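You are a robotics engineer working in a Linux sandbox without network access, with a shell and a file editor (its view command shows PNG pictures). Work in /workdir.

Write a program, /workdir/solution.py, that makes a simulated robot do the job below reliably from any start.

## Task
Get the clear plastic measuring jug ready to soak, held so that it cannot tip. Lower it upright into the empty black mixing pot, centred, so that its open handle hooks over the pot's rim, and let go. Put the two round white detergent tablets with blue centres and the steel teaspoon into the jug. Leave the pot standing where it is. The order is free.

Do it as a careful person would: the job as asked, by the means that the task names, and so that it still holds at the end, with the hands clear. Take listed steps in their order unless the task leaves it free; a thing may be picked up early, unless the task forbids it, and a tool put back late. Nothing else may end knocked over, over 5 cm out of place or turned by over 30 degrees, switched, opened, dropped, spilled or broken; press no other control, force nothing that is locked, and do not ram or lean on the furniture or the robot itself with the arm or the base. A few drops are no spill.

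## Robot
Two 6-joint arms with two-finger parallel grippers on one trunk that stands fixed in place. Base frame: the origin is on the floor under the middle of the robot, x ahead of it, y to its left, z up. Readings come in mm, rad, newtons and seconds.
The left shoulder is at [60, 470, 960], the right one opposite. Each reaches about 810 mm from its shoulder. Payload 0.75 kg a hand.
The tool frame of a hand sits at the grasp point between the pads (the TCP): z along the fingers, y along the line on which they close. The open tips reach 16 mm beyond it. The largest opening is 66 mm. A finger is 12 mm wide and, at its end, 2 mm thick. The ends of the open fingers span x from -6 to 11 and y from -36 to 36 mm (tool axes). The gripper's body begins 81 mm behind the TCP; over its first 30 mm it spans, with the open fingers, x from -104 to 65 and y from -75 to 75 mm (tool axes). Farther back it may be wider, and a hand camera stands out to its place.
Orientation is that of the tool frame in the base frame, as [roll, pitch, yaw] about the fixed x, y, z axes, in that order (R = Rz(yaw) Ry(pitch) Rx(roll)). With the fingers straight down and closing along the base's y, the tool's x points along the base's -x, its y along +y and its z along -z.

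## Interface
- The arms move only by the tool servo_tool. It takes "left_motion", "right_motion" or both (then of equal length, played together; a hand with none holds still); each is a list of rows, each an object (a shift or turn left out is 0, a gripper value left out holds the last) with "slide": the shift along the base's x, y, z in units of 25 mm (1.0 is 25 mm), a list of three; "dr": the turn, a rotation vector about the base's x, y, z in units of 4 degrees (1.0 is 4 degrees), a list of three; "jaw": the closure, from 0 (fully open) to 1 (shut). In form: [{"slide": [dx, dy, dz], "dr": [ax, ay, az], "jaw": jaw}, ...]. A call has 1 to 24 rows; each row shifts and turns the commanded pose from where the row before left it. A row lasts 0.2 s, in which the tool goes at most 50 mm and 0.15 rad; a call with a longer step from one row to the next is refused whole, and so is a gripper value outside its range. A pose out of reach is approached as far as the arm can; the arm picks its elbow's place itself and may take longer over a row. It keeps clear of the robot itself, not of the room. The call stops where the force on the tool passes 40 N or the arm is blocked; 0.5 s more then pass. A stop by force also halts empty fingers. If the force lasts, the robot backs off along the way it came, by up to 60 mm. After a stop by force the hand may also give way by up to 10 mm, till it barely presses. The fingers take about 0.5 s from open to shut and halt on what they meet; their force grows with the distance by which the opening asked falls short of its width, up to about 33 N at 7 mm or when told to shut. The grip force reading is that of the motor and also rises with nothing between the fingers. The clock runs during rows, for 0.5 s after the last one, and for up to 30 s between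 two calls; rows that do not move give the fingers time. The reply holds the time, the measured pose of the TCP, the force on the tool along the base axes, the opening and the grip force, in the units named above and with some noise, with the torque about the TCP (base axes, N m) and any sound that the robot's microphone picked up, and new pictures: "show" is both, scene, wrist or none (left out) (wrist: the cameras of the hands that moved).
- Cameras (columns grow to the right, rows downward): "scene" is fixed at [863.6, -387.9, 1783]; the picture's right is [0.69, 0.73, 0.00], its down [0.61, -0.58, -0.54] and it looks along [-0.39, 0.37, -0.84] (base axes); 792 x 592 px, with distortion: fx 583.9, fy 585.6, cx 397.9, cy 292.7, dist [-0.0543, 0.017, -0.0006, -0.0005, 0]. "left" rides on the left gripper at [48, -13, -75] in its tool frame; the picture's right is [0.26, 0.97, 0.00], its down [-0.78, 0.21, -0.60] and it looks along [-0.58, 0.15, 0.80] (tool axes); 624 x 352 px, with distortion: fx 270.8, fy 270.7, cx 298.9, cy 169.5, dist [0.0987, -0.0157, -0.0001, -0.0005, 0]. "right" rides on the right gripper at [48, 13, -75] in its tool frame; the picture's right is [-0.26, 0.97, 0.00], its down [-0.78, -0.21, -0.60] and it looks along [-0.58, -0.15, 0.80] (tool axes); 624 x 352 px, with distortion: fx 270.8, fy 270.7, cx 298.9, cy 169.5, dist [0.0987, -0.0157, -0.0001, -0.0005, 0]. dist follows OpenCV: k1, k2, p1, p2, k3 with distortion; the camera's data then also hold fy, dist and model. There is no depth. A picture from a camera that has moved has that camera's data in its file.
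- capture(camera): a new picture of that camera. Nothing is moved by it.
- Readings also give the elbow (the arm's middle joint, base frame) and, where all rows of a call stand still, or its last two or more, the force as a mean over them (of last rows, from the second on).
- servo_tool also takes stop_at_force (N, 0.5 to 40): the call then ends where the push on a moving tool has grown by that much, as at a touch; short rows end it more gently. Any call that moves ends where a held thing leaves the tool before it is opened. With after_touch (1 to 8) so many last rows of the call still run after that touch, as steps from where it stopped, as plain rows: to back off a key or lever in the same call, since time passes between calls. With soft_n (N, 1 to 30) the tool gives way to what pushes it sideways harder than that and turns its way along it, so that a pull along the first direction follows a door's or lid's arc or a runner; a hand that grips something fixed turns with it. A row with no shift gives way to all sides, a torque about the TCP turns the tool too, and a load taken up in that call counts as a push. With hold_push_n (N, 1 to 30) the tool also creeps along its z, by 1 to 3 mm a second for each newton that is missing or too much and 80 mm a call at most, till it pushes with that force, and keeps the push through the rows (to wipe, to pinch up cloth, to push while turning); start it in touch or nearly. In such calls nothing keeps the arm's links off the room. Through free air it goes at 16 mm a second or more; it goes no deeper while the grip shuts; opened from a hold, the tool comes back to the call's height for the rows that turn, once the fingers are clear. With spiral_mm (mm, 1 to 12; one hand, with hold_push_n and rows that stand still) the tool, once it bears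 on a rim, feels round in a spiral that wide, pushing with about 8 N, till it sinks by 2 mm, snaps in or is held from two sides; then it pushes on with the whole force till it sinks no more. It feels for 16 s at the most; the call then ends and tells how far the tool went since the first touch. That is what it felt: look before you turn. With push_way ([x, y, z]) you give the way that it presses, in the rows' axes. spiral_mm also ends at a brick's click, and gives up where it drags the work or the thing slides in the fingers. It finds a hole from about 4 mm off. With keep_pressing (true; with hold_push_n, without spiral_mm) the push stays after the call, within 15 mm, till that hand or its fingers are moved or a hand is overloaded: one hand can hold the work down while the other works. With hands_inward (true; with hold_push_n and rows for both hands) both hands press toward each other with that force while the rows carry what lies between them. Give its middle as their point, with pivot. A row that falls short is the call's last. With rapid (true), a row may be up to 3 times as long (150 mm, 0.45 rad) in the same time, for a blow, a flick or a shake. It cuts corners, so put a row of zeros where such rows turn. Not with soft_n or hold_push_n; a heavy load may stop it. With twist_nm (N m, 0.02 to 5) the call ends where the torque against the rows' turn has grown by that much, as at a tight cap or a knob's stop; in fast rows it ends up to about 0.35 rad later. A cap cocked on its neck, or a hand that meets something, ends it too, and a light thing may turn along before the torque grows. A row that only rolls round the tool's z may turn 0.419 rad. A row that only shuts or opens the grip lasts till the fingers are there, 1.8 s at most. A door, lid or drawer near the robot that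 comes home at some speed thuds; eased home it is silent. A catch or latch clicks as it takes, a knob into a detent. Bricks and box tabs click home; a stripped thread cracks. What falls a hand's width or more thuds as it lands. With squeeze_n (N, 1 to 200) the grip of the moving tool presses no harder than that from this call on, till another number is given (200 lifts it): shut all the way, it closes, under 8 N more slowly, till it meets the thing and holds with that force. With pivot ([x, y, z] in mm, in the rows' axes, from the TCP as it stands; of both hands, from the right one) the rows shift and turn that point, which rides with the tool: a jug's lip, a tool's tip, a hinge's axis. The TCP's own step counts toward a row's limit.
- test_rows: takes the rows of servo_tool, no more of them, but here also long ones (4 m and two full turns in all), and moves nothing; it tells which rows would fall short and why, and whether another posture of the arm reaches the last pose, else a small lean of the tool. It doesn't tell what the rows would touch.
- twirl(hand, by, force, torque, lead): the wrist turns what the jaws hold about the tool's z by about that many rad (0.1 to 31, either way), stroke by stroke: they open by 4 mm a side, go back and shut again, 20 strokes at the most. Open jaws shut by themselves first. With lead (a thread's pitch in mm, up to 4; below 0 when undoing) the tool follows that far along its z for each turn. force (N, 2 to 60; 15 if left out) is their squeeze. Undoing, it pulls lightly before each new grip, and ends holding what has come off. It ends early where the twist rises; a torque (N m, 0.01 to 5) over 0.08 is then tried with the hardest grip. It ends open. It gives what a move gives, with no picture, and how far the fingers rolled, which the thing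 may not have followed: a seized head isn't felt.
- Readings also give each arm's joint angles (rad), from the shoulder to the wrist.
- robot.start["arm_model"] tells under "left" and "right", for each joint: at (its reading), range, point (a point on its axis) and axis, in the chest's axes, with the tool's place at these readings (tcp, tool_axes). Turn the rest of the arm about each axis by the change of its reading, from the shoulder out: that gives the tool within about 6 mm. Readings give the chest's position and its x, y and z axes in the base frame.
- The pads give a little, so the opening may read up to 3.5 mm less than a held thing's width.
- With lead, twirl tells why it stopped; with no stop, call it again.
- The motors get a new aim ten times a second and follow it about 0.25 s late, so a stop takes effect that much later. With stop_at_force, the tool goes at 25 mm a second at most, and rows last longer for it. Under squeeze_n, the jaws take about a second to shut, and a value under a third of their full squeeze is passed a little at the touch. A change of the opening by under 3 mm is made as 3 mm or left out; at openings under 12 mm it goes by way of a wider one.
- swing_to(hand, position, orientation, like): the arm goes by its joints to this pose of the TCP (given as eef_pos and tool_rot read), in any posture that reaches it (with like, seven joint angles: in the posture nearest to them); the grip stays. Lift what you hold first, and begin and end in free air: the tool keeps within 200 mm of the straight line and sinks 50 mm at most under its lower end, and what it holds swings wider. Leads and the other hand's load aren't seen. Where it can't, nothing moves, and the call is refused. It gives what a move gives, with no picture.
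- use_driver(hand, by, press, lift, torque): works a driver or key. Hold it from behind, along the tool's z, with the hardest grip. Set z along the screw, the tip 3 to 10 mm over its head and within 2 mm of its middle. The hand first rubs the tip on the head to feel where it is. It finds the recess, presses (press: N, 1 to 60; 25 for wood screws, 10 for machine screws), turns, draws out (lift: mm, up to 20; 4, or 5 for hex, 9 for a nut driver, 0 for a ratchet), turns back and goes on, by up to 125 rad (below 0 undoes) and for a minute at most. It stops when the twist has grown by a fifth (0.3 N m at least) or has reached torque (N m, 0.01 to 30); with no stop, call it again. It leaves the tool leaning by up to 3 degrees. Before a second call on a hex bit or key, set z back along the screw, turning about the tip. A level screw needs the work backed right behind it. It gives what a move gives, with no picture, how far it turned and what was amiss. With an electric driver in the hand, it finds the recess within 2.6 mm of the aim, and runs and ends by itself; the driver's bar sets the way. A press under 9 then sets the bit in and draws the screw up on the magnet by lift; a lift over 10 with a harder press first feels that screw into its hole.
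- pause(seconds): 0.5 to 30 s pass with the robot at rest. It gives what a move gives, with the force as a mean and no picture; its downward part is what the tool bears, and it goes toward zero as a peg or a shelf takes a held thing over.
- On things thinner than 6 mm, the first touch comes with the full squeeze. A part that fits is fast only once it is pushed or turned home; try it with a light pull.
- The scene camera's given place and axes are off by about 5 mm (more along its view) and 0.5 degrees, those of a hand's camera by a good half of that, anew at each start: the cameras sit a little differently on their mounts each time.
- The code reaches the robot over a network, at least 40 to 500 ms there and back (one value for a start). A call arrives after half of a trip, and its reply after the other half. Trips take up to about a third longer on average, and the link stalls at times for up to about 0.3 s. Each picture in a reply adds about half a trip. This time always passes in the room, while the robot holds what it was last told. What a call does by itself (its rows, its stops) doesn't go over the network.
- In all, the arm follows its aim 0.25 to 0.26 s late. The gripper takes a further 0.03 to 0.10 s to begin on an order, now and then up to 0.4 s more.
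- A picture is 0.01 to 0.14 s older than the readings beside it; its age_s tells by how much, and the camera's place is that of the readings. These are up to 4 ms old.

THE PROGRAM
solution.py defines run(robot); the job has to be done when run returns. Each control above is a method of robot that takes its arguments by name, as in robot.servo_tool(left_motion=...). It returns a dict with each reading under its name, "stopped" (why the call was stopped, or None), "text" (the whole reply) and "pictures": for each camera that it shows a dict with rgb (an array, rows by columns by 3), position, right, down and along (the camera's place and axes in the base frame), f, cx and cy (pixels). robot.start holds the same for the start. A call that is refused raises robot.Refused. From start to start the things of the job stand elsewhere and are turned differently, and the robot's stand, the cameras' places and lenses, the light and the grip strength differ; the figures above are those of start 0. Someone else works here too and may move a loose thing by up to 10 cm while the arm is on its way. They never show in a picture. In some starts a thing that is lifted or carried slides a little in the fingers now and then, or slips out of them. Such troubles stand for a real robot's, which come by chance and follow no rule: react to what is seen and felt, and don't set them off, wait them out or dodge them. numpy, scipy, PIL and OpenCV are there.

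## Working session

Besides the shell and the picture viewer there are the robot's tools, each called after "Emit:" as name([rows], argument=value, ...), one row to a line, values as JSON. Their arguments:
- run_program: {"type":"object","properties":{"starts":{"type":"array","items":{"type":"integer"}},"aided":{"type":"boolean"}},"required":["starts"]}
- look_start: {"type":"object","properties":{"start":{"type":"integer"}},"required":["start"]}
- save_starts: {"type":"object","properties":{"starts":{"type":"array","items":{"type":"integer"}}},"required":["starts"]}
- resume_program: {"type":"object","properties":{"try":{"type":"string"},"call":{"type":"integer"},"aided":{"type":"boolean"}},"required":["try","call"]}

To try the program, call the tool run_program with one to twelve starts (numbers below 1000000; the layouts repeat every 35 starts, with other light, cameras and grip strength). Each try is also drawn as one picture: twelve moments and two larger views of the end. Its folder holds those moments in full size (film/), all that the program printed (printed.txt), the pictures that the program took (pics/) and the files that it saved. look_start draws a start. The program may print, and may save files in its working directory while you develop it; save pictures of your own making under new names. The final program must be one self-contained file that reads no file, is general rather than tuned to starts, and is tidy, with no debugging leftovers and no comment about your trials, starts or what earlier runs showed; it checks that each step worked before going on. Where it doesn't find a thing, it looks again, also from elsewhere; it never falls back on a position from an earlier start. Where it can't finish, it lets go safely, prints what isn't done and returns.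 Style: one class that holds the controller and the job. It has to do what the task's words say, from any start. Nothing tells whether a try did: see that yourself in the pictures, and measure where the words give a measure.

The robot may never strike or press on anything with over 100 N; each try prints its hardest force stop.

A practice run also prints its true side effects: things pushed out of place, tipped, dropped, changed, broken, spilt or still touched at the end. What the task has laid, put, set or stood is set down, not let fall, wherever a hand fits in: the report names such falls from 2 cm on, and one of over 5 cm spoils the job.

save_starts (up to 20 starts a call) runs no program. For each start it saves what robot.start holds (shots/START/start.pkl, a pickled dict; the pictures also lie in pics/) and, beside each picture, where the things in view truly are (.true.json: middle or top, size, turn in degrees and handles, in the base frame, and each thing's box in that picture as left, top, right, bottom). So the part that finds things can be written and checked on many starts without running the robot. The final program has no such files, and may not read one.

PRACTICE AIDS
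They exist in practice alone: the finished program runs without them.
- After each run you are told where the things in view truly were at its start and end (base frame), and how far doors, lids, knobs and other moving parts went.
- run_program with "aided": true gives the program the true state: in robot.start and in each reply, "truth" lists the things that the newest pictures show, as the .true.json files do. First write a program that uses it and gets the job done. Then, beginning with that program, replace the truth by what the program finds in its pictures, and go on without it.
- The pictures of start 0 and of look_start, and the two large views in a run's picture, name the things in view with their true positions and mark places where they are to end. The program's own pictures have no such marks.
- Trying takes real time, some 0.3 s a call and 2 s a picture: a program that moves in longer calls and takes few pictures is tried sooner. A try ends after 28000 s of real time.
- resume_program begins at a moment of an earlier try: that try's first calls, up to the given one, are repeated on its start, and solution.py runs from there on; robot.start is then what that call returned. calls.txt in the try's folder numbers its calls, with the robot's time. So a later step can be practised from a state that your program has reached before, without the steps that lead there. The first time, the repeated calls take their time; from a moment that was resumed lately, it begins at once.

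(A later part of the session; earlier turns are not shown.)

```bash
cd /workdir; cat src/c_vision.py src/d_arm.py
```

```text
# ---------------------------------------------------------------- pictures

DIRECTIONS = 12
CLEAR = {'jug': 0.53, 'pot': 0.53, 'tablet': 0.6, 'spoon': 0.6}    # least quality of a true fit


def make_view(picture):
    """A picture with its camera; `free` marks the pixels that may be used."""
    u, _, vt = np.linalg.svd(np.array([picture[k] for k in ('right', 'down', 'along')], float).T)
    rgb = np.asarray(picture['rgb'])
    light = np.log(rgb.astype(np.float32) + 40)
    free = np.zeros(rgb.shape[:2], np.uint8)
    free[4:-4, 4:-4] = 1
    return SimpleNamespace(
        eye=np.array(picture['position'], float), axes=u @ vt, free=free, bright=rgb.max(2) > 90,
        focal=np.array([picture['f'], picture.get('fy', picture['f'])], float),
        centre=np.array([picture['cx'], picture['cy']], float),
        radial=np.array(picture.get('dist', np.zeros(5)), float)[[0, 1, 4]],
        tones=np.dstack([light @ np.float32([0.3, 0.5, 0.2]), light[..., 2] - light[..., 0]]))


def find_edges(view):
    """Adds maps of how much each pixel is a step or a line, one map for each direction."""
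    y, x = np.mgrid[-8:9, -8:9]
    energy = []
    for a in np.arange(DIRECTIONS) * np.pi / DIRECTIONS:
        along, across = x * np.cos(a) + y * np.sin(a), y * np.cos(a) - x * np.sin(a)
        bell = np.exp(-0.5 * (along / 2.8) ** 2 - 0.5 * (across / 1.1) ** 2)
        step, line = bell * across, bell * (across ** 2 - np.average(across ** 2, weights=bell))
        energy.append(sum(cv2.filter2D(view.tones, -1, np.float32(k / np.linalg.norm(k))) ** 2
                          for k in (step, line)))
    energy = np.array(energy)
    lit = (view.free > 0) & view.bright
    plain = lit if lit.sum() > 2000 else view.free > 0
    grain = np.percentile(energy[:, plain][:, ::7], 30, axis=(0, 1))
    energy = energy @ np.float32(1 / (grain + 1e-6))
    view.edges = energy / (cv2.dilate(energy.max(0), np.ones((5, 5), np.uint8)) + 40) * view.free
    usual = cv2.blur(view.edges.mean(0), (11, 11))
    view.contrast = np.array([cv2.GaussianBlur(e, (0, 0), 1) - usual for e in view.edges]) * view.free
    return view


def project(view, points):
    x, y, depth = np.moveaxis((points - view.eye) @ view.axes, -1, 0)
    depth = np.maximum(depth, 1.0)
    r = np.minimum((x * x + y * y) / (depth * depth), 2.5)
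    k1, k2, k3 = view.radial
    scale = (1 + r * (k1 + r * (k2 + r * k3))) / depth
    return np.stack([x * scale, y * scale], -1) * view.focal + view.centre


def pixels(view, uv):
    """Row and column of the nearest pixels."""
    rows, columns = view.free.shape
    return (np.clip(uv[..., 1] + 0.5, 0, rows - 1).astype(int),
            np.clip(uv[..., 0] + 0.5, 0, columns - 1).astype(int))


def hide(view, corners):
    """Leaves out the part of the picture that a convex body covers."""
    share = np.linspace(0, 1, 8)[:, None, None, None]
    points = (corners[:, None] * share + corners * (1 - share)).reshape(-1, 3)
    points = points[(points - view.eye) @ view.axes[:, 2] > 8]
    if len(points):
        hull = cv2.convexHull(np.int32(np.clip(project(view, points), -9000, 9000)))
        cv2.fillConvexPoly(view.free, hull, 0)
        cv2.polylines(view.free, [hull], True, 0, 11)


def trace(view, outline, T):
    """The outline as the view sees it at T: points, normals in the picture, maps and weights."""
    middle, way, wide, thick, facing, weight = np.split(outline, [3, 6, 9, 12, 15], axis=1)
    eye = apply(inverse(T), view.eye)
    points = middle
    for _ in range(3):
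        side = np.cross(way, unit(points - eye))
        a, b = dot(wide, side), dot(thick, side)
        points = middle + (wide * a + thick * b) / (np.hypot(a, b) + 1e-9)
    faces_us = dot(facing, unit(eye - points)) >= 0.1 * dot(facing, facing)
    crosswise = norm(np.cross(way, unit(eye - middle))) > np.where(norm(wide) > 20, 0.5, 0.3)
    run = unit(project(view, apply(T, points + way)) - project(view, apply(T, points)))
    layer = np.rint(heading(run) * DIRECTIONS / np.pi).astype(int) % DIRECTIONS
    return apply(T, points), run[:, ::-1] * [-1, 1], layer, (weight * faces_us)[:, 0] * crosswise


def support(view, outline, T, nudges):
    """How well the picture's edges bear out the outline, for many poses near T."""
    points, _, layer, weight = trace(view, outline, T)
    moved = apply(nudged(shift(place(T)), nudges), points[weight > 0] - place(T))
    contrast = view.contrast[(layer[weight > 0], *pixels(view, project(view, moved)))]
    return contrast @ weight[weight > 0] / (weight.sum() + 1e-9)


def fit(views, outline, prior, spread, start):
    """Pulls an outline onto the edges. Gives its pose and the share of it that lies on edges."""
    T = start
    for reach in (2.5, 2, 2, 1.4, 1.4, 1, 1, 1, 1):
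        stiffness = np.diag((spread + 1e-6) ** -2.0)
        pull = stiffness @ difference(prior, T)
        borne = seen = whole = 0.0
        for view in views:
            points, normal, layer, weight = trace(view, outline, T)
            uv = project(view, points)
            whole += weight.sum()
            weight = weight * view.free[pixels(view, uv)]
            seen += weight.sum()
            steps = np.linspace(-3, 3, 13 + 2 * int(4 * reach)) * reach
            u, v = np.float32(uv[:, None] + steps[:, None] * normal[:, None]).transpose(2, 0, 1)
            rows, columns = view.free.shape
            strength = cv2.remap(view.edges.reshape(-1, columns), u,
                                 np.clip(v, 0, rows - 1) + np.float32(layer[:, None] * rows),
                                 cv2.INTER_LINEAR) ** 2 * np.exp(-0.5 * (steps / reach) ** 2)
            total = strength.sum(1) * (steps[1] - steps[0])
            weight = weight * total / (total + 0.25)
            borne += weight.sum()
            gap = strength @ steps / (strength.sum(1) + 1e-9)
            slope = np.hstack([10 * dot(project(view, points + 0.1 * e) - uv, normal)
                               for e in (X, Y, Z)])
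            slope = np.c_[slope, np.cross(points - place(T), slope)]
            weighted = slope.T * weight / (2 * reach) ** 2
            stiffness, pull = stiffness + weighted @ slope, pull + 1.5 * weighted @ gap
        T = nudged(T, np.linalg.solve(stiffness, pull))
    return T, borne / max(seen, 0.35 * whole, 1e-9)


def track(views, outline, prior, spread):
    """The best fit near the prior pose; spread holds six standard deviations."""
    spread = np.array(spread, float)
    middle = shift(outline[:, :3].mean(0))
    outline = np.c_[outline[:, :3] - place(middle), outline[:, 3:]]
    prior = prior @ middle
    draw = np.random.default_rng(0).normal
    nudges = draw(size=(5000, 6)) * spread
    for narrowing in (0.35, 0.15, 0.07, 0.03):
        merit = np.mean([support(view, outline, prior, nudges) for view in views], 0)
        merit -= 0.002 * norm(nudges / (spread + 1e-9)) ** 2
        best = nudges[np.argsort(-merit)[:40]]
        nudges = np.r_[best, np.repeat(best, 40, 0) + draw(size=(1600, 6)) * spread * narrowing]
    T, quality = max((fit(views, outline, prior, spread, nudged(prior, d))
                      for d in best[[0, 8, 30]]), key=lambda result: result[1])
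    return T @ inverse(middle), quality


def peaks(score, count, apart):
    """Indices of the highest local maxima of a map."""
    top = np.argwhere(score == cv2.dilate(score, np.ones((apart, apart), np.uint8)))
    return top[np.argsort(-score[tuple(top.T)])[:count]]


def tall_spots(view, outline):
    """Likely poses on the bench for a tall round thing."""
    step, tile = 4, 20
    xs, ys = (np.arange(low, high, step * tile) + step * tile / 2 for low, high in WORKSPACE)
    offsets = (np.arange(tile) - tile / 2) * step
    nudges = np.c_[grid(offsets, offsets), np.zeros((tile * tile, 4))]
    score = np.block([[support(view, outline, shift([x, y, BENCH]), nudges).reshape(tile, tile)
                       for y in ys] for x in xs])
    return [shift([*(np.min(WORKSPACE, 1) + step * index), BENCH]) for index in peaks(score, 4, 9)]


def flat_spots(view, name):
    """Likely poses for a tablet or the spoon, from small patches that stand out from the wood."""
    step = 2
    points = np.dstack(np.meshgrid(*(np.arange(low, high, step) for low, high in WORKSPACE),
                                   BENCH + (15 if name == 'tablet' else 7), indexing='ij'))
    where = pixels(view, project(view, points))
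    free = view.free[where] > 0
    light, blue = np.moveaxis(cv2.GaussianBlur(view.tones, (0, 0), 0.7)[where], -1, 0)
    disc = cv2.getStructuringElement(cv2.MORPH_ELLIPSE, (29, 29))
    paler = cv2.morphologyEx(np.where(free, blue, blue.max()), cv2.MORPH_TOPHAT, disc) * free
    if name == 'tablet':
        return [shift([*points[i, j, :2], BENCH]) for i, j in peaks(cv2.GaussianBlur(paler, (0, 0), 5), 14, 11)]
    darker = cv2.morphologyEx(np.where(free, light, light.min()), cv2.MORPH_BLACKHAT, disc) * free
    wood = blue - paler < np.percentile(blue[free], 10) + 0.13 if free.any() else free
    odd = np.clip(darker / 0.3 + paler / 0.15 - 0.2, 0, 1)
    bowl, handle = cv2.GaussianBlur(odd, (0, 0), 4), cv2.dilate(odd, np.ones((3, 3), np.uint8)) * wood
    spots = np.argwhere(bowl[::2, ::2] > 0.5) * 2
    turns = turn(Z, np.arange(0, 360, 4) * DEG)

    def mean(image, xs, ys):
        offsets = np.rint(apply(turns, grid(xs, ys, [0]))[..., :2] / step).astype(int) + 80
        padded = np.pad(image, 80)
        return sum(padded[spots[:, :1] + o[:, 0], spots[:, 1:] + o[:, 1]]
                   for o in offsets.swapaxes(0, 1)) / offsets.shape[1]

    along = np.arange(-110, -30, 12)
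    merit = (np.minimum(mean(handle, along, [0]), mean(odd, [-12, 0, 12], [-7, 0, 7]))
             - mean(odd, along, [-14, 14]) - 0.3 * mean(odd, [-128, 33], [0]))
    score, yaw = np.zeros_like(odd), np.zeros(odd.shape, int)
    score[tuple(spots.T)], yaw[tuple(spots.T)] = merit.max(1), merit.argmax(1)
    return [shift([*points[i, j, :2], BENCH]) @ turns[yaw[i, j]] @ shift(-47 * X)
            for i, j in peaks(score, 4, 15) if score[i, j] > 0.25]


def looks_like(view, name, T):
    """Whether the colours at T suit the thing: white for a tablet, shiny grey for the spoon."""
    def tones(points):
        where = pixels(view, project(view, apply(T, points)))
        return view.tones[where][view.free[where] > 0]

    c = circle(16)
    if name == 'tablet':
        inner, outer = tones(np.r_[12 * c, 15 * c] + 15 * Z), tones(34 * c)
    elif name == 'spoon':
        inner = tones(np.r_[c * [8, 5, 0], c * [16, 10, 0]] + [47, 0, 8])
        outer = tones(c * [90, 30, 0])
    else:
        return True
    if min(len(inner), len(outer)) < 3:
        return False
    paler = np.median(inner[:, 1]) - np.percentile(outer[:, 1], 25)
    if name == 'tablet':
        return paler > 0.12 and np.median(inner[:, 0]) > np.median(outer[:, 0]) + 0.05
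    return 0.03 < paler < 0.28 and np.ptp(inner[:, 0]) > 0.35


def found(name, outline, T, quality):
    return SimpleNamespace(name=name, outline=outline, pose=T, quality=quality)


def clearest_first(things):
    return sorted((thing for thing in things if thing.quality > CLEAR[thing.name]),
                  key=lambda thing: -thing.quality)


def search(view, name):
    """The things of this name that are seen standing on the bench."""
    outline = OUTLINES[name]
    if name in ('jug', 'pot'):
        spots = tall_spots(view, ROUND_JUG if name == 'jug' else outline)
    else:
        spots = flat_spots(view, name)
    yaws = {'jug': np.arange(0, 360, 6), 'spoon': np.arange(-6, 7, 2)}.get(name, np.zeros(1)) * DEG
    nudges = np.c_[grid(*[np.arange(-8, 9, 2)] * 2), np.zeros((81, 4))]
    spread = np.array([6, 6, 4, 0.01, 0.01, 0.03 * (name in HANDLED)])
    things = []
    for spot, outline in itertools.product(spots, [outline] + [PLAIN_TABLET] * (name == 'tablet')):
        poses = spot @ turn(Z, yaws)
        merit = np.array([support(view, outline, T, nudges) for T in poses])
        i, j = np.unravel_index(merit.argmax(), merit.shape)
        start = nudged(poses[i], nudges[j])
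        T, quality = fit([view], outline, start, spread, start)
        if looks_like(view, name, T):
            things.append(found(name, outline, levelled(T), quality - 0.1 * (outline is PLAIN_TABLET)))
    return clearest_first(things)


def search_pot(view, pot):
    """The jug, if it is seen in the pot, however deep and straight."""
    nudges = np.c_[grid(*[np.arange(-9, 10, 3)] * 3), np.zeros((343, 3))]
    things = []
    for height, askew in ((27, 0.03), (30, 0.1), (55, 0.12), (85, 0.12)):
        outline = jug_outside(height)
        poses = pot @ turn(Z, np.arange(0, 360, 6) * DEG) @ shift([4, 0, height])
        likeliest = max(poses, key=lambda T: support(view, outline, T, nudges).max())
        T, quality = track([view], outline, likeliest, [5, 5, 8, askew, askew, 0.06])
        things.append(found('jug', outline, T, quality - askew / 2))
    return clearest_first(things)


# ---------------------------------------------------------------- arm and hand

UPPER_ARM, FOREARM, HAND = 305.9, 300.0, 199.7
LIMB = 48.0                                  # half the thickness of the forearm
REACH = 594.0                                # farthest that the wrist goes from the shoulder
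LOWEST = np.array([-2.0, -1.5, 0.24, -2.6, 0.3, -3.0])
HIGHEST = np.array([2.0, 1.38, 2.7, 2.6, 2.16, 3.0])
SAG = np.array([0, -10, -10, 0, 6, 0]) / 1000        # how far the joints trail their aim at rest
FRICTION = np.array([2, 16, 7, 4, 5, 3]) / 1000      # and how much more when they move
TIP = np.array([3.3, 0, 16])                 # midway between the fingertips, in tool axes


def attitude(azimuth, tilt, roll):
    """Fingers tilted from straight down toward the azimuth; at no roll the camera is beneath."""
    return turn(Z, azimuth) @ turn(Y, -np.asarray(tilt)) @ np.diag([-1.0, 1, -1, 1]) @ turn(Z, roll)


def to_joints(shoulder, T):
    """Swing, lift of the upper arm, bend of the elbow and the three angles of the wrist."""
    wrist = apply(T, -HAND * Z) - shoulder
    d = np.clip(norm(wrist), 50, UPPER_ARM + FOREARM - 1e-3)
    lift = (np.arctan2(norm(wrist[..., :2]), wrist[..., 2])
            - np.arccos((UPPER_ARM ** 2 + d * d - FOREARM ** 2) / (2 * UPPER_ARM * d)))
    bend = np.arccos((d * d - UPPER_ARM ** 2 - FOREARM ** 2) / (2 * UPPER_ARM * FOREARM))
    M = turn(Y, -lift - bend) @ turn(Z, -heading(wrist)) @ T
    return np.stack([heading(wrist), lift, bend, heading(M[..., 2]), lean(M),
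                     np.arctan2(M[..., 2, 1], -M[..., 2, 0])], -1)


def to_frames(shoulder, q):
    """Poses of the elbow and of the tool."""
    elbow = shift(shoulder) @ turn(Z, q[..., 0]) @ turn(Y, q[..., 1]) @ shift(UPPER_ARM * Z)
    wrist = elbow @ turn(Y, q[..., 2]) @ shift(FOREARM * Z)
    return elbow, wrist @ turn(Z, q[..., 3]) @ turn(Y, q[..., 4]) @ turn(Z, q[..., 5]) @ shift(HAND * Z)


def elbow_at(shoulder, T):
    return place(to_frames(shoulder, to_joints(shoulder, T))[0])


def slack(shoulder, T):
    """How far the joints are from their limits at T; below zero if it cannot be reached."""
    q = to_joints(shoulder, T)
    return np.minimum(q - LOWEST, HIGHEST - q).min(-1)


def pulled_in(shoulder, T):
    """T, drawn level toward the shoulder as far as it must be to be within reach."""
    wrist = apply(T, -HAND * Z) - shoulder
    level = wrist * [1, 1, 0]
    excess = norm(level) - np.sqrt(np.maximum(REACH ** 2 - wrist[..., 2] ** 2, 1e4))
    return shift(-unit(level) * np.maximum(excess, 0)[..., None]) @ T


def finger_parts(opening):
    """Corners of the convex parts of both fingers, in tool axes."""
    blade = [[8, 0, 16], [-2, 0, 16], [8, 3, 16], [20, 26, -40], [-21, 5, -40], [-21, 26, -40],
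             [-27, 6, -58], [22, 32, -56]]
    root = [[31, 4, -48], [27, 27, -50], [33, 4, -62], [28, 30, -62], [0, 6, -62], [0, 6, -48]]
    return [(part + opening / 2 * Y) * [1, side, 1] for part in (blade, root) for side in (-1, 1)]


def hand_points(opening):
    """Points spread over the fingers, the gripper's body and the camera, in tool axes."""
    z = np.linspace(16, -74, 13)
    x_low, x_high, y_low, y_high = (np.interp(-z, [-16, 40, 55], ends) for ends in (
        [-1.4, -22, -33], [8, 20, 33], [0, 5.7, 5], [3, 26, 32]))
    fingers = [np.c_[x, side * (y + opening / 2), z]
               for x in (x_low, x_high) for y in (y_low, y_high) for side in (-1, 1)]
    return np.concatenate([*fingers, grid(np.linspace(-104, 65, 9), np.linspace(-75, 75, 7), [-81]),
                           grid([-104, -20, 65], [-75, 0, 75], [-115]),
                           grid([30, 48, 65], [-32, 0, 32], [-66]),
                           45 * circle(6) - 160 * Z, 40 * circle(6) - HAND * Z])


def rod_gap(points, a, b):
    """Distance of points from the line between a and b."""
    share = np.clip(dot(points - a, b - a) / dot(b - a, b - a), 0, 1)
    return norm(points - a - share * (b - a))


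def drum_gap(points, foot, radius, height):
    """Distance of points from an upright drum; below zero inside it."""
    out, over = norm(points[..., :2] - foot[:2]) - radius, points[..., 2] - foot[2] - height
    return np.hypot(np.maximum(out, 0), np.maximum(over, 0)) + np.minimum(np.maximum(out, over), 0)


DRUMS = {                                    # x, radius and height of drums that hold each thing
    'pot': [(0, 79, POT_HEIGHT)],
    'jug': [(0, 60, JUG_HEIGHT), (-50, 22, JUG_HEIGHT), (82, 20, 138)],
    'tablet': [(0, 20, 17)],
    'spoon': [(55, 16, 11), (38, 15, 11), (10, 6, 13), (-15, 6, 10), (-40, 6, 6), (-63, 7, 6)],
}
BODIES = {                                   # points that stand for each thing when it is held
    'jug': np.r_[50 * circle(12), 56 * circle(8) + 90 * Z, HANDLE[::2] + 5 * X],
    'tablet': np.r_[20 * circle(8), 20 * circle(8) + 16 * Z],
    'spoon': np.r_[spoon_middle(np.linspace(-70, 70, 11)), [[47, 15, 8], [47, -15, 8]]],
}
OPENING = {'jug': 40.0, 'tablet': 64.0, 'spoon': 26.0}       # of the fingers as they come down
HELD_OPENING = {'jug': (1.0, 12), 'tablet': (12, 44), 'spoon': (0.5, 16)}


def rim_grasps():
    """Tool poses, in the jug's frame, that pinch its wall with the camera on top."""
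    angle, side, tilt = grid([a for a in range(0, 360, 6) if abs(a - 180) > 38], [-1, 1],
                             range(24, 58, 3)).T
    tilt, depth = tilt * DEG, 13.0
    ahead = np.minimum(0.375 * (depth + 4.7 * np.sin(tilt)) * np.tan(tilt + 20 * DEG), 19)
    tip = np.stack([-ahead ** 2 / 232, side * ahead, 0 * ahead - depth], -1)
    return (turn(Z, angle * DEG) @ shift([58.5, 0, JUG_HEIGHT]) @ turn(Y, 3.8 * DEG) @ shift(tip)
            @ attitude(side * np.pi / 2, tilt, np.pi) @ shift(-TIP))


def tablet_grasps():
    azimuth, tilt, roll = grid(range(0, 360, 10), range(0, 56, 3), [0, 180]).T * DEG
    return shift(6 * Z) @ attitude(azimuth, tilt, roll) @ shift(-TIP)


def spoon_grasps():
    """Tool poses that pinch the spoon's neck by its edges, with the fingertips on the bench."""
    cant, azimuth, tilt, roll = grid(range(-45, 46, 3), [0, 180], range(0, 46, 5), [0, 180]).T * DEG
    R = turn(X, cant) @ attitude(azimuth, tilt, roll)
    neck = spoon_middle(np.where(azimuth == 0, -12 + 20 * np.abs(cant), 6))
    lowest = apply(R, grid([-4.7, 4.7], [-6, 6], [0]))[..., 2].min(-1)
    bite = (neck[:, 2] + lowest) / -R[:, 2, 2]
    return shift(neck) @ R @ shift(bite[:, None] * Z - TIP)


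def mouth_floor(points, margin=11):
    """The lowest height that points may take when they are lowered into or beside the jug."""
    r = norm(points[..., :2]) + margin
    return np.where(r < 57, np.maximum(36, (r - 48) * JUG_HEIGHT / 9),
                    np.where(r < 103 + 2 * margin, JUG_HEIGHT + margin, 20))


def shortfall(value, wanted):
    return np.maximum(wanted - value, 0)


def strain(room):
    """The cost of a pose that leaves the joints only so much slack."""
    return 300 * shortfall(room, 0.35) ** 2 + 1000 * (room < 0.02)


GRASPS = {'jug': rim_grasps(), 'tablet': tablet_grasps(), 'spoon': spoon_grasps()}
```

```bash
cd /workdir; sed -n 1,360p src/e_job.py
```

```text
# ---------------------------------------------------------------- controller and job

SEAT = (21.0, 33.0)      # lowest and highest that the jug's base comes to rest above the pot's
OFF_CENTRE = 4.0         # with the jug this far toward its handle, its spout has as much room
OVER_RIM = POT_HEIGHT + 27
ROUNDS = 14


class SoakJob:
    """A step that fails raises RuntimeError; the job then makes things safe, looks and tries anew."""

    def __init__(self, robot):
        self.robot = robot
        self.reading = robot.start
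        self.things = []
        self.seat = None                     # the jug's pose in the pot's frame, once it is there
        self.seatings = 0
        self.tried = []                      # tool poses of the grasps that have been set out for
        self.left_to_do = {'tablet': 2, 'spoon': 1}
        self.arms = [self.make_arm(side) for side in ('left', 'right')]
        self.scene_eye = np.array(robot.start['pictures']['scene']['position'], float)

    # ------------------------------------------------------------ moving

    def make_arm(self, side):
        start = self.robot.start
        shoulder = (np.array(start['chest position'])
                    + np.array(start['arm_model'][side]['point'][1]) @ np.array(start['chest axes']))
        arm = SimpleNamespace(side=side, shoulder=shoulder, held=None, grip=None, taken_at=None,
                              pot=None, home=shift(shoulder + [240, 0, 200]) @ attitude(0, 0, 0))
        arm.aim, arm.lag, arm.drag = self.tool(arm), SAG, np.zeros(6)
        arm.camera = self.camera_mount(arm, start['pictures'][side])
        return arm

    def other(self, arm):
        return self.arms[arm is self.arms[0]]

    def tool(self, arm):
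        roll, pitch, yaw = self.reading[arm.side + '_tool_rot']
        return (shift(self.reading[arm.side + '_eef_pos'])
                @ turn(Z, yaw) @ turn(Y, pitch) @ turn(X, roll))

    def opening(self, arm):
        return self.reading[arm.side + '_width']

    def send(self, arm, rows, **options):
        for first in range(0, len(rows), 24):
            self.reading = self.robot.servo_tool(
                **{arm.side + '_motion': rows[first:first + 24]}, **options)
            if self.reading['stopped']:
                arm.aim, arm.lag = self.tool(arm), SAG
                raise RuntimeError(self.reading['stopped'])

    def set_fingers(self, arm, opening, squeeze=200):
        self.send(arm, [{'jaw': 1 - opening / 66}, {}], squeeze_n=squeeze)

    def follow(self, arm, path, learn=0.7):
        """Runs through joint angles, aiming beyond them by what the joints are known to trail."""
        before, rows = to_joints(arm.shoulder, self.tool(arm)), []
        for q in path:
            arm.drag = np.clip(arm.drag + (q - before) / 0.003, -1, 1)
            before, angles = q, q + arm.lag + FRICTION * arm.drag
            angles[2] = max(angles[2], 0.12)
            aim = to_frames(arm.shoulder, angles)[1]
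            d = difference(aim, arm.aim)
            count = int(max(norm(d[:3]) / 48, norm(d[3:]) / 0.145)) + 1
            rows += [{'slide': (d[:3] / 25 / count).tolist(),
                      'dr': (d[3:] / (4 * DEG) / count).tolist()}] * count
            arm.aim = aim
        self.send(arm, rows)
        if 'leant on' in self.reading['text']:
            raise RuntimeError(f'the {arm.side} arm touches something')
        short = path[-1] - to_joints(arm.shoulder, self.tool(arm))
        arm.lag = np.clip(arm.lag + learn * short, -0.07, 0.07)

    def paced(self, arm, path, pace):
        """The same path of joint angles, in steps of at most `pace` mm, with gentle ends."""
        poses = to_frames(arm.shoulder, path)[1]
        steps = np.array([difference(b, a) for a, b in zip(poses, poses[1:])])
        way = np.r_[0, np.cumsum(np.maximum(norm(steps[:, :3]), 300 * norm(steps[:, 3:])) + 1e-6)]
        count = int(way[-1] / pace) + 3
        speed = np.minimum(np.minimum(np.arange(count) + 0.7, count - 0.3 - np.arange(count)), 2.7)
        at = np.cumsum(speed) / speed.sum() * way[-1]
        return np.stack([np.interp(at, way, angles) for angles in path.T], -1)

    def go_through(self, arm, poses, pace):
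        if slack(arm.shoulder, poses[-1]) < -0.04:
            raise RuntimeError('a pose is out of reach')
        path = to_joints(arm.shoulder, np.array([self.tool(arm), *poses]))
        self.follow(arm, self.paced(arm, path, pace))

    def glide(self, arm, goal, pace, within):
        """Moves the tool straight to the goal, and corrects until it is within so many mm."""
        start, lag = self.tool(arm), arm.lag
        steps = np.linspace(0, 1, 9)[1:, None] * difference(goal, start)
        self.go_through(arm, nudged(start, steps), pace)
        misses = []
        while True:
            d = difference(goal, self.tool(arm))
            misses.append(max(norm(d[:3]), 120 * norm(d[3:])))
            if misses[-1] < within or len(misses) > 6:
                return
            if len(misses) > 2 and min(misses[-2:]) > max(0.85 * misses[-3], 3.5):
                arm.lag = lag                # something bears the hand: do not press on
                return self.ease(arm)
            self.follow(arm, [to_joints(arm.shoulder, goal)])

    def ease(self, arm):
        """Stops pressing, and stays."""
        self.follow(arm, [to_joints(arm.shoulder, self.tool(arm))], learn=0)

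    def feel_down(self, arm, goal, highest, lowest, firm):
        """Lowers the tool to where it is borne, between two heights reckoned from the goal.

        It counts as borne once it stays `firm` mm above its aim.
        """
        height = place(self.tool(arm) - goal)[2]
        while height > lowest - firm:
            height -= 2
            step = shift(height * Z) @ goal
            self.follow(arm, [to_joints(arm.shoulder, step)], learn=0.3 * (height > highest))
            if place(self.tool(arm) - step)[2] > firm + shortfall(highest, height + firm):
                break
        self.ease(arm)

    def rise(self, arm, by):
        lifts = shift(np.linspace(0, by, 7)[1:, None] * Z)
        self.go_through(arm, pulled_in(arm.shoulder, lifts @ self.tool(arm)), 14)

    def travel(self, arm, goal):
        """Takes the hand to the goal, rising as far as it must to keep clear of everything."""
        start, points = self.tool(arm), self.body(arm)
        routes = []
        for level in np.arange(BENCH, BENCH + 400, 30):
            raised = [pulled_in(arm.shoulder, shift(shortfall(place(T)[2], level) * Z) @ T)
                      for T in (start, goal)]
            q = to_joints(arm.shoulder, np.array([start, *raised, goal]))
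            q[1:3] = np.clip(q[1:3], LOWEST + 0.03, HIGHEST - 0.03)
            path = np.concatenate([np.linspace(a, b, 16) for a, b in zip(q, q[1:])])
            poses = to_frames(arm.shoulder, path)[1]
            gaps = self.clearance(arm, poses, points)
            wanted = np.minimum(np.minimum(gaps[0] - 1 + norm(place(poses - start)) / 4,
                                           gaps[-1] - 1 + norm(place(poses - goal)) / 4), 45)
            routes.append((min((gaps - wanted).min(), 0), -level, path))
            if routes[-1][0] == 0:
                break
        path = max(routes, key=lambda route: route[:2])[2]
        self.follow(arm, self.paced(arm, path, 24 if arm.held else 36))

    def away(self, arm):
        return norm(place(self.tool(arm) - arm.home)) > 40

    def park(self, arm):
        if self.away(arm):
            self.travel(arm, arm.home)

    # ------------------------------------------------------------ room to move

    def thing(self, name):
        return next((thing for thing in self.things if thing.name == name), None)

    def body(self, arm):
        """Points on the hand and on what it holds, in tool axes."""
        held = [apply(arm.grip, BODIES[arm.held.name])] if arm.held else []
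        return np.concatenate([hand_points(self.opening(arm)), *held])

    def arm_gap(self, arm, T, points):
        """Distance of points from an arm whose tool is at T."""
        wrist, body, tip = apply(T, [[0, 0, -HAND], [-20, 0, -110], TIP])
        return np.minimum.reduce([rod_gap(points, elbow_at(arm.shoulder, T), wrist) - LIMB,
                                  rod_gap(points, wrist, tip) - LIMB, norm(points - body) - 110])

    def gap(self, arm, points, but=()):
        """For each set of points, its least distance from the things and from the other arm."""
        gaps = [self.arm_gap(self.other(arm), self.tool(self.other(arm)), points)]
        for thing in self.things:
            if not any(thing is t for t in (arm.held, *but)):
                gaps += [drum_gap(points, apply(thing.pose, x * X), radius, height)
                         for x, radius, height in DRUMS[thing.name]]
        return np.min([gap.min(-1) for gap in gaps], 0)

    def clearance(self, arm, poses, points, but=(), bench=BENCH):
        """For each tool pose, the room round the forearm and round points given in tool axes."""
        forearm = np.linspace(elbow_at(arm.shoulder, poses), apply(poses, -HAND * Z), 9, axis=-2)
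        points = apply(poses, points)
        return np.minimum.reduce([self.gap(arm, points, but), self.gap(arm, forearm) - LIMB,
                                  points[..., 2].min(-1) - bench])

    def effort(self, arm, poses, start):
        """A measure of how far the joints turn between two poses."""
        return norm(to_joints(arm.shoulder, poses) - to_joints(arm.shoulder, start))

    # ------------------------------------------------------------ seeing

    def camera_mount(self, arm, picture):
        """The camera's pose in tool axes, corrected by where it sees the fingertips."""
        view, T = find_edges(make_view(picture)), self.tool(arm)
        fingers, quality = track([view], finger_outline(self.opening(arm)), T, [2.5] * 3 + [0.004] * 3)
        camera = shift(view.eye - (place(fingers - T) if quality > 0.55 else 0))
        camera[:3, :3] = view.axes
        return inverse(T) @ camera

    def look(self, viewer=None):
        """A view from an arm's camera, or from the scene camera, with the robot masked out."""
        name = viewer.side if viewer else 'scene'
        view = make_view(self.robot.capture(camera=name)['pictures'][name])
        for arm in self.arms:
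            T = self.tool(arm)
            if arm is viewer:
                view.eye = place(T @ arm.camera)
            else:
                around = grid([-35, 35], [-35, 35], [-35, 35])
                wrist = apply(T, around - HAND * Z)
                hide(view, np.r_[elbow_at(arm.shoulder, T) + around, wrist])
                hide(view, np.r_[apply(T, grid([-35, 65], [-75, 75], [-75])), wrist])
            for part in finger_parts(self.opening(arm)):
                hide(view, apply(T, part))
        return find_edges(view)

    def viewpoints(self, arm, target, distance, aim):
        """Tool poses from which the hand's camera sees the target, with their sights and costs."""
        azimuth, tilt, roll = grid(range(-75, 76, 15), range(-24, 73, 8), range(-150, 181, 30)).T * DEG
        R = attitude(heading(target - arm.shoulder) + azimuth, tilt, roll)
        sights = apply(R, arm.camera[:3, :3] @ unit(np.array(aim, float)))
        poses = shift(target - distance * sights - apply(R, place(arm.camera))) @ R
        keep = (slack(arm.shoulder, poses) > 0.1) & (sights[:, 2] < -0.1)
        room = self.clearance(arm, poses[keep], self.body(arm)[::3])
        keep[keep] = room > 20
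        if not keep.any():
            raise RuntimeError('the hand cannot look there')
        return poses[keep], sights[keep], shortfall(room[room > 20], 60) ** 2 / 10

    def go_and_look(self, arm, target, distance, like, seen=(), steep=40):
        """Looks down at the target from a pose that is much like the given one."""
        poses, sights, costs = self.viewpoints(arm, target, distance, (0, -0.12, 1))
        lines = target - sights[:, None] * np.linspace(40, distance, 8)[:, None]
        costs += (shortfall(self.gap(arm, lines, seen), 30) + steep * (1 + sights[:, 2])
                  + 15 * self.effort(arm, poses, like))
        self.set_fingers(arm, 66)
        self.travel(arm, poses[costs.argmin()])
        return self.look(arm)

    def refind(self, view, thing, prior, off, askew):
        """The thing's pose in a view, if it is about `off` mm from where it was expected."""
        spread = [off, off, min(off, 7), askew, askew, (askew + 0.02) * (thing.name in HANDLED)]
        T, quality = track([view], thing.outline, prior, spread)
        return T if quality > CLEAR[thing.name] - 0.05 and looks_like(view, thing.name, T) else None

    def bench_views(self):
        """Views of the bench: first the scene camera's, then the hands' from several places."""
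        for arm in self.arms:
            self.park(arm)
        yield self.look()
        for x, inward in ((560, 330), (420, 430), (680, 250), (520, 120)):
            for arm in self.arms:
                target = np.array([x, arm.shoulder[1] - inward * np.sign(arm.shoulder[1]), BENCH])
                yield self.go_and_look(arm, target, 400, arm.home, self.things)
                self.park(arm)

    def count(self, name):
        return sum(thing.name == name for thing in self.things)

    def note(self, name, things, most=1):
        """Adds the found things that are not known yet, up to so many of the kind."""
        for thing in things:
            apart = {name: 34, 'pot': 75 * (name != 'jug')}
            if self.count(name) < most and all(
                    norm(place(thing.pose - known.pose)[:2]) >= apart.get(known.name, 0)
                    for known in self.things):
                self.things.append(thing)

    def survey(self, needed):
        """Finds everything anew, and keeps looking while one of the needed things is missing."""
        self.things, self.seat = [], None
        for arm in self.arms:
            arm.pot = None
        for view in self.bench_views():
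            self.note('pot', search(view, 'pot'))
            pot = self.thing('pot')
            if pot and not self.thing('jug'):
                beside = [jug for jug in search(view, 'jug') if norm(place(jug.pose - pot.pose)) > 100]
                self.note('jug', clearest_first(beside + search_pot(view, pot.pose)))
                jug = self.thing('jug')
                if jug and jug.outline is not OUTLINES['jug']:
                    self.seat = inverse(pot.pose) @ jug.pose
            if pot:
                hide(view, apply(pot.pose, np.r_[60 * circle(12), 77 * circle(12) + POT_HEIGHT * Z]))
            self.note('tablet', search(view, 'tablet'), 2)
            self.note('spoon', search(view, 'spoon'))
            if all(self.count(name) >= n for name, n in {'pot': 1, 'jug': 1, **needed}.items()):
                return

    # ------------------------------------------------------------ taking and letting go

    def grasp_costs(self, arm, thing):
        """The grasps of a thing that the arm can reach, with a cost for each."""
        grasps = GRASPS[thing.name]
        poses = thing.pose @ grasps
        room = np.minimum(slack(arm.shoulder, poses), slack(arm.shoulder, poses @ shift(-60 * Z)))
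        grasps, poses, room = grasps[room > 0.02], poses[room > 0.02], room[room > 0.02]
        hand = hand_points(OPENING[thing.name])
        gap = np.minimum.reduce([
            self.clearance(arm, poses, hand, [thing], bench=0),
            self.clearance(arm, poses @ shift(-60 * Z), hand_points(66)[::2], [thing], bench=0),
            apply(grasps, hand[hand[:, 2] < -50])[..., 2].min(-1) + 4])
        if thing.name == 'jug':
            gap = np.minimum(gap, rod_gap(apply(grasps, hand), HANDLE[0], HANDLE[6]).min(-1) - 6)
        costs = strain(room) + shortfall(gap, 18) ** 2 / 3 + 1000 * (gap < 4)
        for T in self.tried[:-1]:
            costs += 15 * (norm(place(poses - T)) < 30) * (self.effort(arm, poses, T) < 0.3)
        return grasps, costs + 2 * self.effort(arm, poses, arm.home)

    def size_up(self, arm, thing, grasp):
        """Takes a first look at a thing from the hand that is to grasp it."""
        self.tried.append(thing.pose @ grasp)
        middle = apply(thing.pose, BODIES[thing.name]).mean(0)
        around = [thing, self.thing('pot')] if self.seat is not None and thing.name == 'jug' else [thing]
        view = self.go_and_look(arm, middle, 300 if thing.name == 'jug' else 220,
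                                thing.pose @ grasp, around)
        self.follow_up(view, thing, 14, 0.04)

    def follow_up(self, view, thing, off, askew):
        T = self.refind(view, thing, thing.pose, off, askew)
        if T is None:
            raise RuntimeError(f'the {thing.name} is not where it was')
        thing.pose = T

    def close_in(self, arm, thing, grasp, far, near):
        """Brings the open fingers to within `near` mm of the grasp, looking again as they come."""
        self.travel(arm, thing.pose @ grasp @ shift(-far * Z))
        self.follow_up(self.look(arm), thing, 7, 0.025)
        for _ in range(3):
            before = thing.pose @ grasp
            self.glide(arm, before @ shift(-near * Z), 12, 2.5)
            self.follow_up(self.look(arm), thing, 3, 0.012)
            if norm(apply(thing.pose @ grasp, TIP) - apply(before, TIP)) < 5:
                break
        self.set_fingers(arm, OPENING[thing.name])

    def holds(self, arm):
        low, high = HELD_OPENING[arm.held.name]
        return low < self.opening(arm) < high

    def check_grip(self, arm):
        if not self.holds(arm):
            raise RuntimeError(f'the {arm.held.name} is not in the fingers')

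    def grip(self, arm, thing, grasp):
        self.set_fingers(arm, 0, 18 if thing.name == 'tablet' else 200)
        arm.held, arm.grip, arm.taken_at = thing, inverse(grasp), self.tool(arm)
        self.check_grip(arm)

    def let_go(self, arm):
        self.set_fingers(arm, min(self.opening(arm) + (8 if self.opening(arm) > 20 else 15), 66))
        arm.held = None

    def put_back(self, arm):
        """Sets what the hand holds down where it was taken."""
```

```bash
cd /workdir; sed -n 361,700p src/e_job.py
```

```text
        above = shift(14 * Z) @ arm.taken_at
        if norm(place(self.tool(arm) - arm.taken_at)[:2]) > 30:
            if arm.held.name == 'jug':
                start, spin = self.tool(arm) @ arm.grip, difference(above, self.tool(arm))[5]
                self.go_through(arm, self.carry_path(arm, start, arm.grip, above @ arm.grip, spin), 16)
            else:
                self.rise(arm, 20 + 2 * shortfall(self.clearance(arm, self.tool(arm), self.body(arm)), 10))
                self.travel(arm, pulled_in(arm.shoulder, shift(20 * Z) @ above))
        self.glide(arm, above, 8, 4)
        self.feel_down(arm, arm.taken_at, 10, -2, 4)

    def make_safe(self):
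        """Empties the hands and draws them up."""
        for arm in self.arms:
            steps = [self.put_back] if arm.held and self.holds(arm) else []
            steps += [self.let_go] if arm.held or self.opening(arm) < 10 else []
            steps += [lambda arm: self.rise(arm, 70)] if self.away(arm) else []
            for step in steps:
                self.attempt(step, arm)

    def attempt(self, step, *arguments):
        """Runs a step. Gives its result, or None if it failed."""
        try:
            return step(*arguments)
        except (RuntimeError, self.robot.Refused) as trouble:
            print('Trouble:', trouble)
            return None

    # ------------------------------------------------------------ the jug

    def carry_path(self, arm, start, grip, end, spin):
        """Tool poses that take the upright jug over the pot's height from one pose to another."""
        a, b = place(start), place(end)
        level = max(a[2], b[2], min(a[2], b[2]) + 30)
        corners = [a, [*a[:2], level], [*b[:2], level], b]
        if a[2] > b[2]:
            corners[1][2] = corners[2][2] = max(level, b[2] + OVER_RIM - 10)
        points = np.concatenate([np.linspace(p, q, 10) for p, q in zip(corners, corners[1:])])
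        spins = np.r_[np.zeros(10), np.linspace(0, spin, 10), np.full(10, spin)]
        poses = shift(points) @ turn(Z, spins) @ shift(-a) @ start
        return pulled_in(arm.shoulder, poses @ inverse(grip))

    def plan_carry(self, arms, jug, pot):
        """The arm, the grasp and the turn with which the jug goes into the pot most easily."""
        spins = np.arange(-150, 151, 10) * DEG * (self.seat is None)
        options = []
        for arm in arms:
            grasps, costs = self.grasp_costs(arm, jug)
            over = (shift(place(pot.pose) + OVER_RIM * Z) @ turn(Z, spins)[:, None]
                    @ shift(-place(jug.pose)) @ jug.pose @ grasps)
            room = np.minimum(slack(arm.shoulder, over),
                              slack(arm.shoulder, shift((SEAT[0] - OVER_RIM) * Z) @ over))
            costs = (costs + strain(room) + 6 * np.abs(spins)[:, None]
                     + 4 * self.effort(arm, over, jug.pose @ grasps)
                     + 200 * shortfall(-grasps[:, 2, 2], 0.8) ** 1.5)
            options += [(costs[i, j], arm, grasps[j], spins[i], over[i, j]) for i, j in
                        zip(*np.unravel_index(np.argsort(costs, None)[:150], costs.shape))]
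        for cost, arm, grasp, spin, over in sorted(options, key=lambda option: option[0]):
            path = self.carry_path(arm, jug.pose, inverse(grasp), over @ inverse(grasp), spin)
            points = np.r_[hand_points(4), apply(inverse(grasp), BODIES['jug'])]
            if cost < 1000 and (self.seat is not None or (
                    slack(arm.shoulder, path).min() > 0
                    and np.abs(np.diff(to_joints(arm.shoulder, path), axis=0)).max() < 1
                    and self.clearance(arm, path[9:], points, [jug]).min() > 8)):
                return arm, grasp, spin, over
        raise RuntimeError('no hand can take the jug to the pot')

    def post_watcher(self, watcher, pot, carrier_poses):
        """Sets the free hand where its camera sees the pot from the side, out of the way."""
        target, carrier = place(pot.pose) + 165 * Z, self.other(watcher)
        poses, sights, costs = self.viewpoints(watcher, target, 310, Z)
        points = apply(poses, self.body(watcher)[::3])
        lines = target - sights[:, None] * np.linspace(60, 310, 6)[:, None]
        for T in carrier_poses:
            costs += shortfall(self.arm_gap(carrier, T, points).min(-1), 70)
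            costs += shortfall(self.arm_gap(carrier, T, lines).min(-1), 40) / 2
        to_scene = unit(self.scene_eye - target)
        scene_line = target + to_scene * np.linspace(0, 400, 9)[:, None]
        costs += [shortfall(self.arm_gap(watcher, T, scene_line).min(), 90) / 2 for T in poses]
        costs += (100 * np.abs(sights[:, 2] + 0.42) + 30 * (sights @ to_scene) ** 2
                  + 8 * self.effort(watcher, poses, watcher.home)
                  + 40 * np.abs(apply(poses, watcher.camera[:3, 0]) - place(poses))[:, 2])
        self.set_fingers(watcher, 66)
        self.travel(watcher, poses[costs.argmin()])

    def jug_from_pot(self, cameras, expected, off):
        """The held jug's pose in the pot's frame. A camera's error drops out, as it sees both."""
        outline, views, poses = jug_outside(place(expected)[2]), [], []
        for camera in cameras:
            view = self.look(camera.arm)
            pot = self.refind(view, self.thing('pot'), camera.pot, off,
                              0.003 + 0.003 * off * bool(camera.arm))
            if pot is None:
                continue
            camera.pot = pot
            jug, quality = max((track([view], outline, pot @ expected, [s] * 3 + [0.005 * s] * 2 + [0.06])
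                                for s in {off, 15}), key=lambda result: result[1])
            if quality > CLEAR['jug'] - 0.08:
                poses.append(inverse(pot) @ jug)
                camera.pot = pot @ turn(Z, heading(poses[-1][:3, 0]) - heading(poses[0][:3, 0]))
                to_pot = inverse(camera.pot)
                view.eye, view.axes = apply(to_pot, view.eye), to_pot[:3, :3] @ view.axes
                views.append(view)
        if not views:
            raise RuntimeError('the jug and the pot are not seen together')
        spread = np.array([8, 8, 8, 0.04, 0.04, 0.04])
        return max((fit(views, outline, T, spread, T) for T in poses), key=lambda result: result[1])[0]

    def lower_jug(self, arm, pot, stages):
        """Centres the jug at each of these heights in turn, then lowers it until the pot bears it."""
        cameras = [SimpleNamespace(arm=viewer, pot=pot.pose) for viewer in (None, self.other(arm))]
        expected, off = inverse(pot.pose) @ self.tool(arm) @ arm.grip, 15
        for _ in range(14):
            self.check_grip(arm)
            seen = self.jug_from_pot(cameras, expected, off)
            held = self.tool(arm) @ arm.grip
            centred = turn(Z, heading(seen[:3, 0])) @ shift([OFF_CENTRE, 0, place(seen)[2]])
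            error = difference(centred, seen)
            if norm(error[:2]) < 4.5 and norm(error[3:]) < 2.5 * DEG:
                stages = stages[1:]
            error[2] = (stages[0] if stages else SEAT[1] + 4) - place(seen)[2]
            goal = nudged(held, error) @ inverse(arm.grip)
            self.glide(arm, goal, 7, 2)
            if not stages:
                return self.feel_down(arm, goal, -3, SEAT[0] - SEAT[1] - 2, 2.5)
            expected, off = nudged(seen, difference(self.tool(arm) @ arm.grip, held)), 4
        raise RuntimeError('the jug could not be centred')

    def seat_jug(self):
        """Takes the jug by its rim and stands it in the pot, or sets it straight there."""
        jug, pot = self.thing('jug'), self.thing('pot')
        arm, grasp, _, over = self.plan_carry(self.arms, jug, pot)
        self.post_watcher(self.other(arm), pot, [jug.pose @ grasp, over])
        self.size_up(arm, jug, grasp)
        arm, grasp, spin, over = self.plan_carry([arm], jug, pot)
        self.close_in(arm, jug, grasp, 75, 30)
        self.glide(arm, jug.pose @ grasp, 6, 2)
        self.grip(arm, jug, inverse(jug.pose) @ self.tool(arm))
        stages = [72, SEAT[1] + 11]
        if self.seat is None:
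            self.go_through(arm, self.carry_path(arm, jug.pose, arm.grip, over @ arm.grip, spin), 16)
            stages = [OVER_RIM, POT_HEIGHT + 9, 108] + stages
        else:
            self.rise(arm, 20)
        self.lower_jug(arm, pot, stages)
        jug.pose = self.tool(arm) @ arm.grip
        self.let_go(arm)
        self.seatings += 1
        self.rise(arm, 50)

    def seated(self):
        """Whether the jug is home in the pot. It is set straight once or twice if it leans."""
        return (self.seat is not None and place(self.seat)[2] < SEAT[1] + 7
                and lean(self.seat) < (4.5 + 1.5 * self.seatings) * DEG)

    # ------------------------------------------------------------ the tablets and the spoon

    def plan_release(self, arm, name, grip):
        """Cost, entry pose and release pose that take a held thing as deep as the hand fits."""
        held, mouth = apply(grip, BODIES[name]), apply(self.thing('jug').pose, JUG_HEIGHT * Z)
        azimuth, tilt, roll = grid(range(-45, 46, 15), range(0, 86, 6), range(-160, 181, 20)).T * DEG
        R = attitude(heading(mouth - arm.shoulder) + azimuth, tilt, roll)
        R = shift(-apply(R, held.mean(0))) @ R
        R = R[(norm(apply(R, held)[..., :2]).max(-1) < 50)
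              & (slack(arm.shoulder, shift(mouth - 15 * Z) @ R) > 0)]
        if not len(R):
            return np.inf, None, None
        poses = (shift(grid(*[range(-16, 17, 8)] * 2, [0]))[:, None] @ R).reshape(-1, 4, 4)
        hand = hand_points(48 if name == 'tablet' else 20)
        points = apply(poses, np.r_[held, hand]).astype(np.float32)
        height = (mouth_floor(points) - points[..., 2]).max(-1)
        lowest = points[:, :len(held), 2].min(-1) + height
        over_mouth = norm(points[:, :len(held), :2]).max(-1) < 42
        release = shift(mouth + (height[:, None] - JUG_HEIGHT) * Z) @ poses
        entry = shift(shortfall(lowest, JUG_HEIGHT + 28)[:, None] * Z) @ release
        costs = (lowest + strain(np.minimum(slack(arm.shoulder, release), slack(arm.shoulder, entry)))
                 + 1000 * ~(over_mouth | (lowest < JUG_HEIGHT - 45))
                 + 6 * self.effort(arm, release, arm.home))
        return min(zip(costs, entry, release), key=lambda option: option[0])

    def plan_loading(self, arms, thing):
        """The arm and the grasp with which a thing goes into the jug most easily."""
        options = []
        for arm in arms:
            grasps, costs = self.grasp_costs(arm, thing)
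            if thing.name == 'spoon':
                costs += 120 * grasps[:, 2, 1] ** 2 - 50 * np.abs(grasps[:, 0, 2])
                kinds = 2 * (grasps[:, 0, 2] > 0) + (grasps[:, 0, 0] > 0)
            else:
                costs += 40 * (1 + grasps[:, 2, 2])
                kinds = np.zeros(len(grasps))
            for kind in set(kinds):
                best = np.where(kinds == kind, costs, np.inf).argmin()
                release = self.plan_release(arm, thing.name, inverse(grasps[best]))
                options.append((costs[best] + release[0], arm, grasps[best]))
        cost, arm, grasp = min(options, key=lambda option: option[0], default=(np.inf, None, None))
        if cost > 1000:
            raise RuntimeError(f'no hand can take the {thing.name} to the jug')
        return arm, grasp

    def pick_up(self, arm, thing, grasp):
        self.size_up(arm, thing, grasp)
        arm, grasp = self.plan_loading([arm], thing)
        self.close_in(arm, thing, grasp, 60, 26)
        goal = thing.pose @ grasp
        if thing.name == 'spoon':
            self.glide(arm, goal @ shift(-10 * Z), 5, 2)
            self.feel_down(arm, goal, 5, -10, 6)
            if abs(grasp[2, 1]) > 0.1:       # the lower finger leaves the bench as the fingers close
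                self.set_fingers(arm, 13)
                self.feel_down(arm, goal, 5, -10, 6)
        else:
            self.glide(arm, goal, 6, 2.5)
        self.grip(arm, thing, grasp)
        self.rise(arm, 35)
        self.check_grip(arm)

    def refind_stack(self, view, pot, off, askew):
        """The pose in a view of the pot that holds the jug, from their rims, and its quality."""
        rims = np.r_[ring(78.4, POT_HEIGHT, 60), ring(71.2, POT_HEIGHT, 30),
                     loop(apply(self.seat, OUTLINES['jug'][:56, :3]))]
        return track([view], rims, pot, [off, off, off, askew, askew, 0])

    def look_into_jug(self, arm):
        """Notes where this arm has to take things, and checks that the jug still sits as it did."""
        jug, pot = self.thing('jug'), self.thing('pot')
        view = self.go_and_look(arm, apply(jug.pose, JUG_HEIGHT * Z), 200, self.tool(arm),
                                [jug, pot], steep=300)
        arm.pot, quality = self.refind_stack(view, pot.pose, 12, 0.03)
        if quality < CLEAR['pot']:
            raise RuntimeError('the pot with the jug is not where it was')

    def look_at_load(self, arm):
        """Sees how the thing lies in the fingers. Gives the view, with the thing masked out."""
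        view, thing = self.look(arm), arm.held
        T, quality = track([view], thing.outline, self.tool(arm) @ arm.grip, [3, 3, 3, 0.1, 0.1, 0.1])
        if quality > CLEAR[thing.name] - 0.1:
            arm.grip = inverse(self.tool(arm)) @ T
        hide(view, apply(self.tool(arm) @ arm.grip, BODIES[thing.name]))
        return find_edges(view)

    def put_in_jug(self, arm):
        thing, jug, pot = arm.held, self.thing('jug'), self.thing('pot')
        mouth = apply(jug.pose, JUG_HEIGHT * Z)

        def as_seen(T):
            return shift(apply(arm.pot @ self.seat, JUG_HEIGHT * Z) - mouth) @ T

        self.look_at_load(arm)
        cost, entry, release = self.plan_release(arm, thing.name, arm.grip)
        if cost > 1000:
            raise RuntimeError(f'the {thing.name} lies badly in the fingers')
        self.travel(arm, as_seen(entry))
        self.check_grip(arm)
        close, quality = self.refind_stack(self.look_at_load(arm), arm.pot, 5, 0.015)
        if quality < CLEAR['pot']:
            afar = self.refind(self.look(), pot, pot.pose, 4, 0.003)
            if afar is None or norm(place(afar - pot.pose)) > 7:
                raise RuntimeError('the pot is not where it was')
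        if quality > 0.3:
            arm.pot = close
        self.glide(arm, as_seen(entry), 8, 3)
        self.glide(arm, as_seen(release), 8, 3)
        self.check_grip(arm)
        self.let_go(arm)
        self.things = [other for other in self.things if other is not thing]
        self.left_to_do[thing.name] -= 1
        self.rise(arm, shortfall(apply(release, TIP)[2], mouth[2] + 30))

    def load_jug(self):
        """Puts what is known to lie on the bench into the jug. False if nothing could be tried."""
        def tries(thing):
            return sum(norm(place(T - thing.pose)) < 45 for T in self.tried)

        tried_any = False
        loose = [thing for thing in self.things if thing.name in self.left_to_do and tries(thing) < 5]
        for thing in sorted(loose, key=lambda t: (tries(t) // 2, t.name == 'spoon', place(t.pose)[0])):
            arm, grasp = self.attempt(self.plan_loading, self.arms, thing) or (None, None)
            if arm:
                tried_any = True
                self.park(self.other(arm))
                if arm.pot is None:
                    self.look_into_jug(arm)
                self.pick_up(arm, thing, grasp)
                self.put_in_jug(arm)
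                self.look_into_jug(arm)
        return tried_any

    # ------------------------------------------------------------ the whole job

    def next_steps(self):
        """Looks over the bench and does what can be done. Tells whether to go on or to end."""
        self.survey({})
        if not (self.thing('pot') and self.thing('jug')):
            raise RuntimeError('the pot or the jug is not seen')
        if not self.seated():
            self.seat_jug()
            return 'go on'
        for name in self.left_to_do:
            self.left_to_do[name] = max(self.left_to_do[name], self.count(name))
        if self.load_jug():
            return 'go on'
        if any(self.count(name) < left for name, left in self.left_to_do.items()):
            self.survey(self.left_to_do)
            if self.seated() and self.load_jug():
                return 'go on'
        return 'end'

    def run(self):
        for _ in range(ROUNDS):
            outcome = self.attempt(self.next_steps)
            if outcome is None:
                self.make_safe()
            elif outcome == 'end':
                break
        for arm in self.arms:
            self.attempt(self.park, arm)
        undone = [] if self.seated() else ['the jug is not seen standing upright in the pot']
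        undone += [f'{left} {name}(s) not put into the jug' for name, left in self.left_to_do.items() if left]
        print('Not done: ' + '; '.join(undone) if undone else
              'Done: the jug stands in the pot, with both tablets and the teaspoon in it.')


def run(robot):
    SoakJob(robot).run()
```

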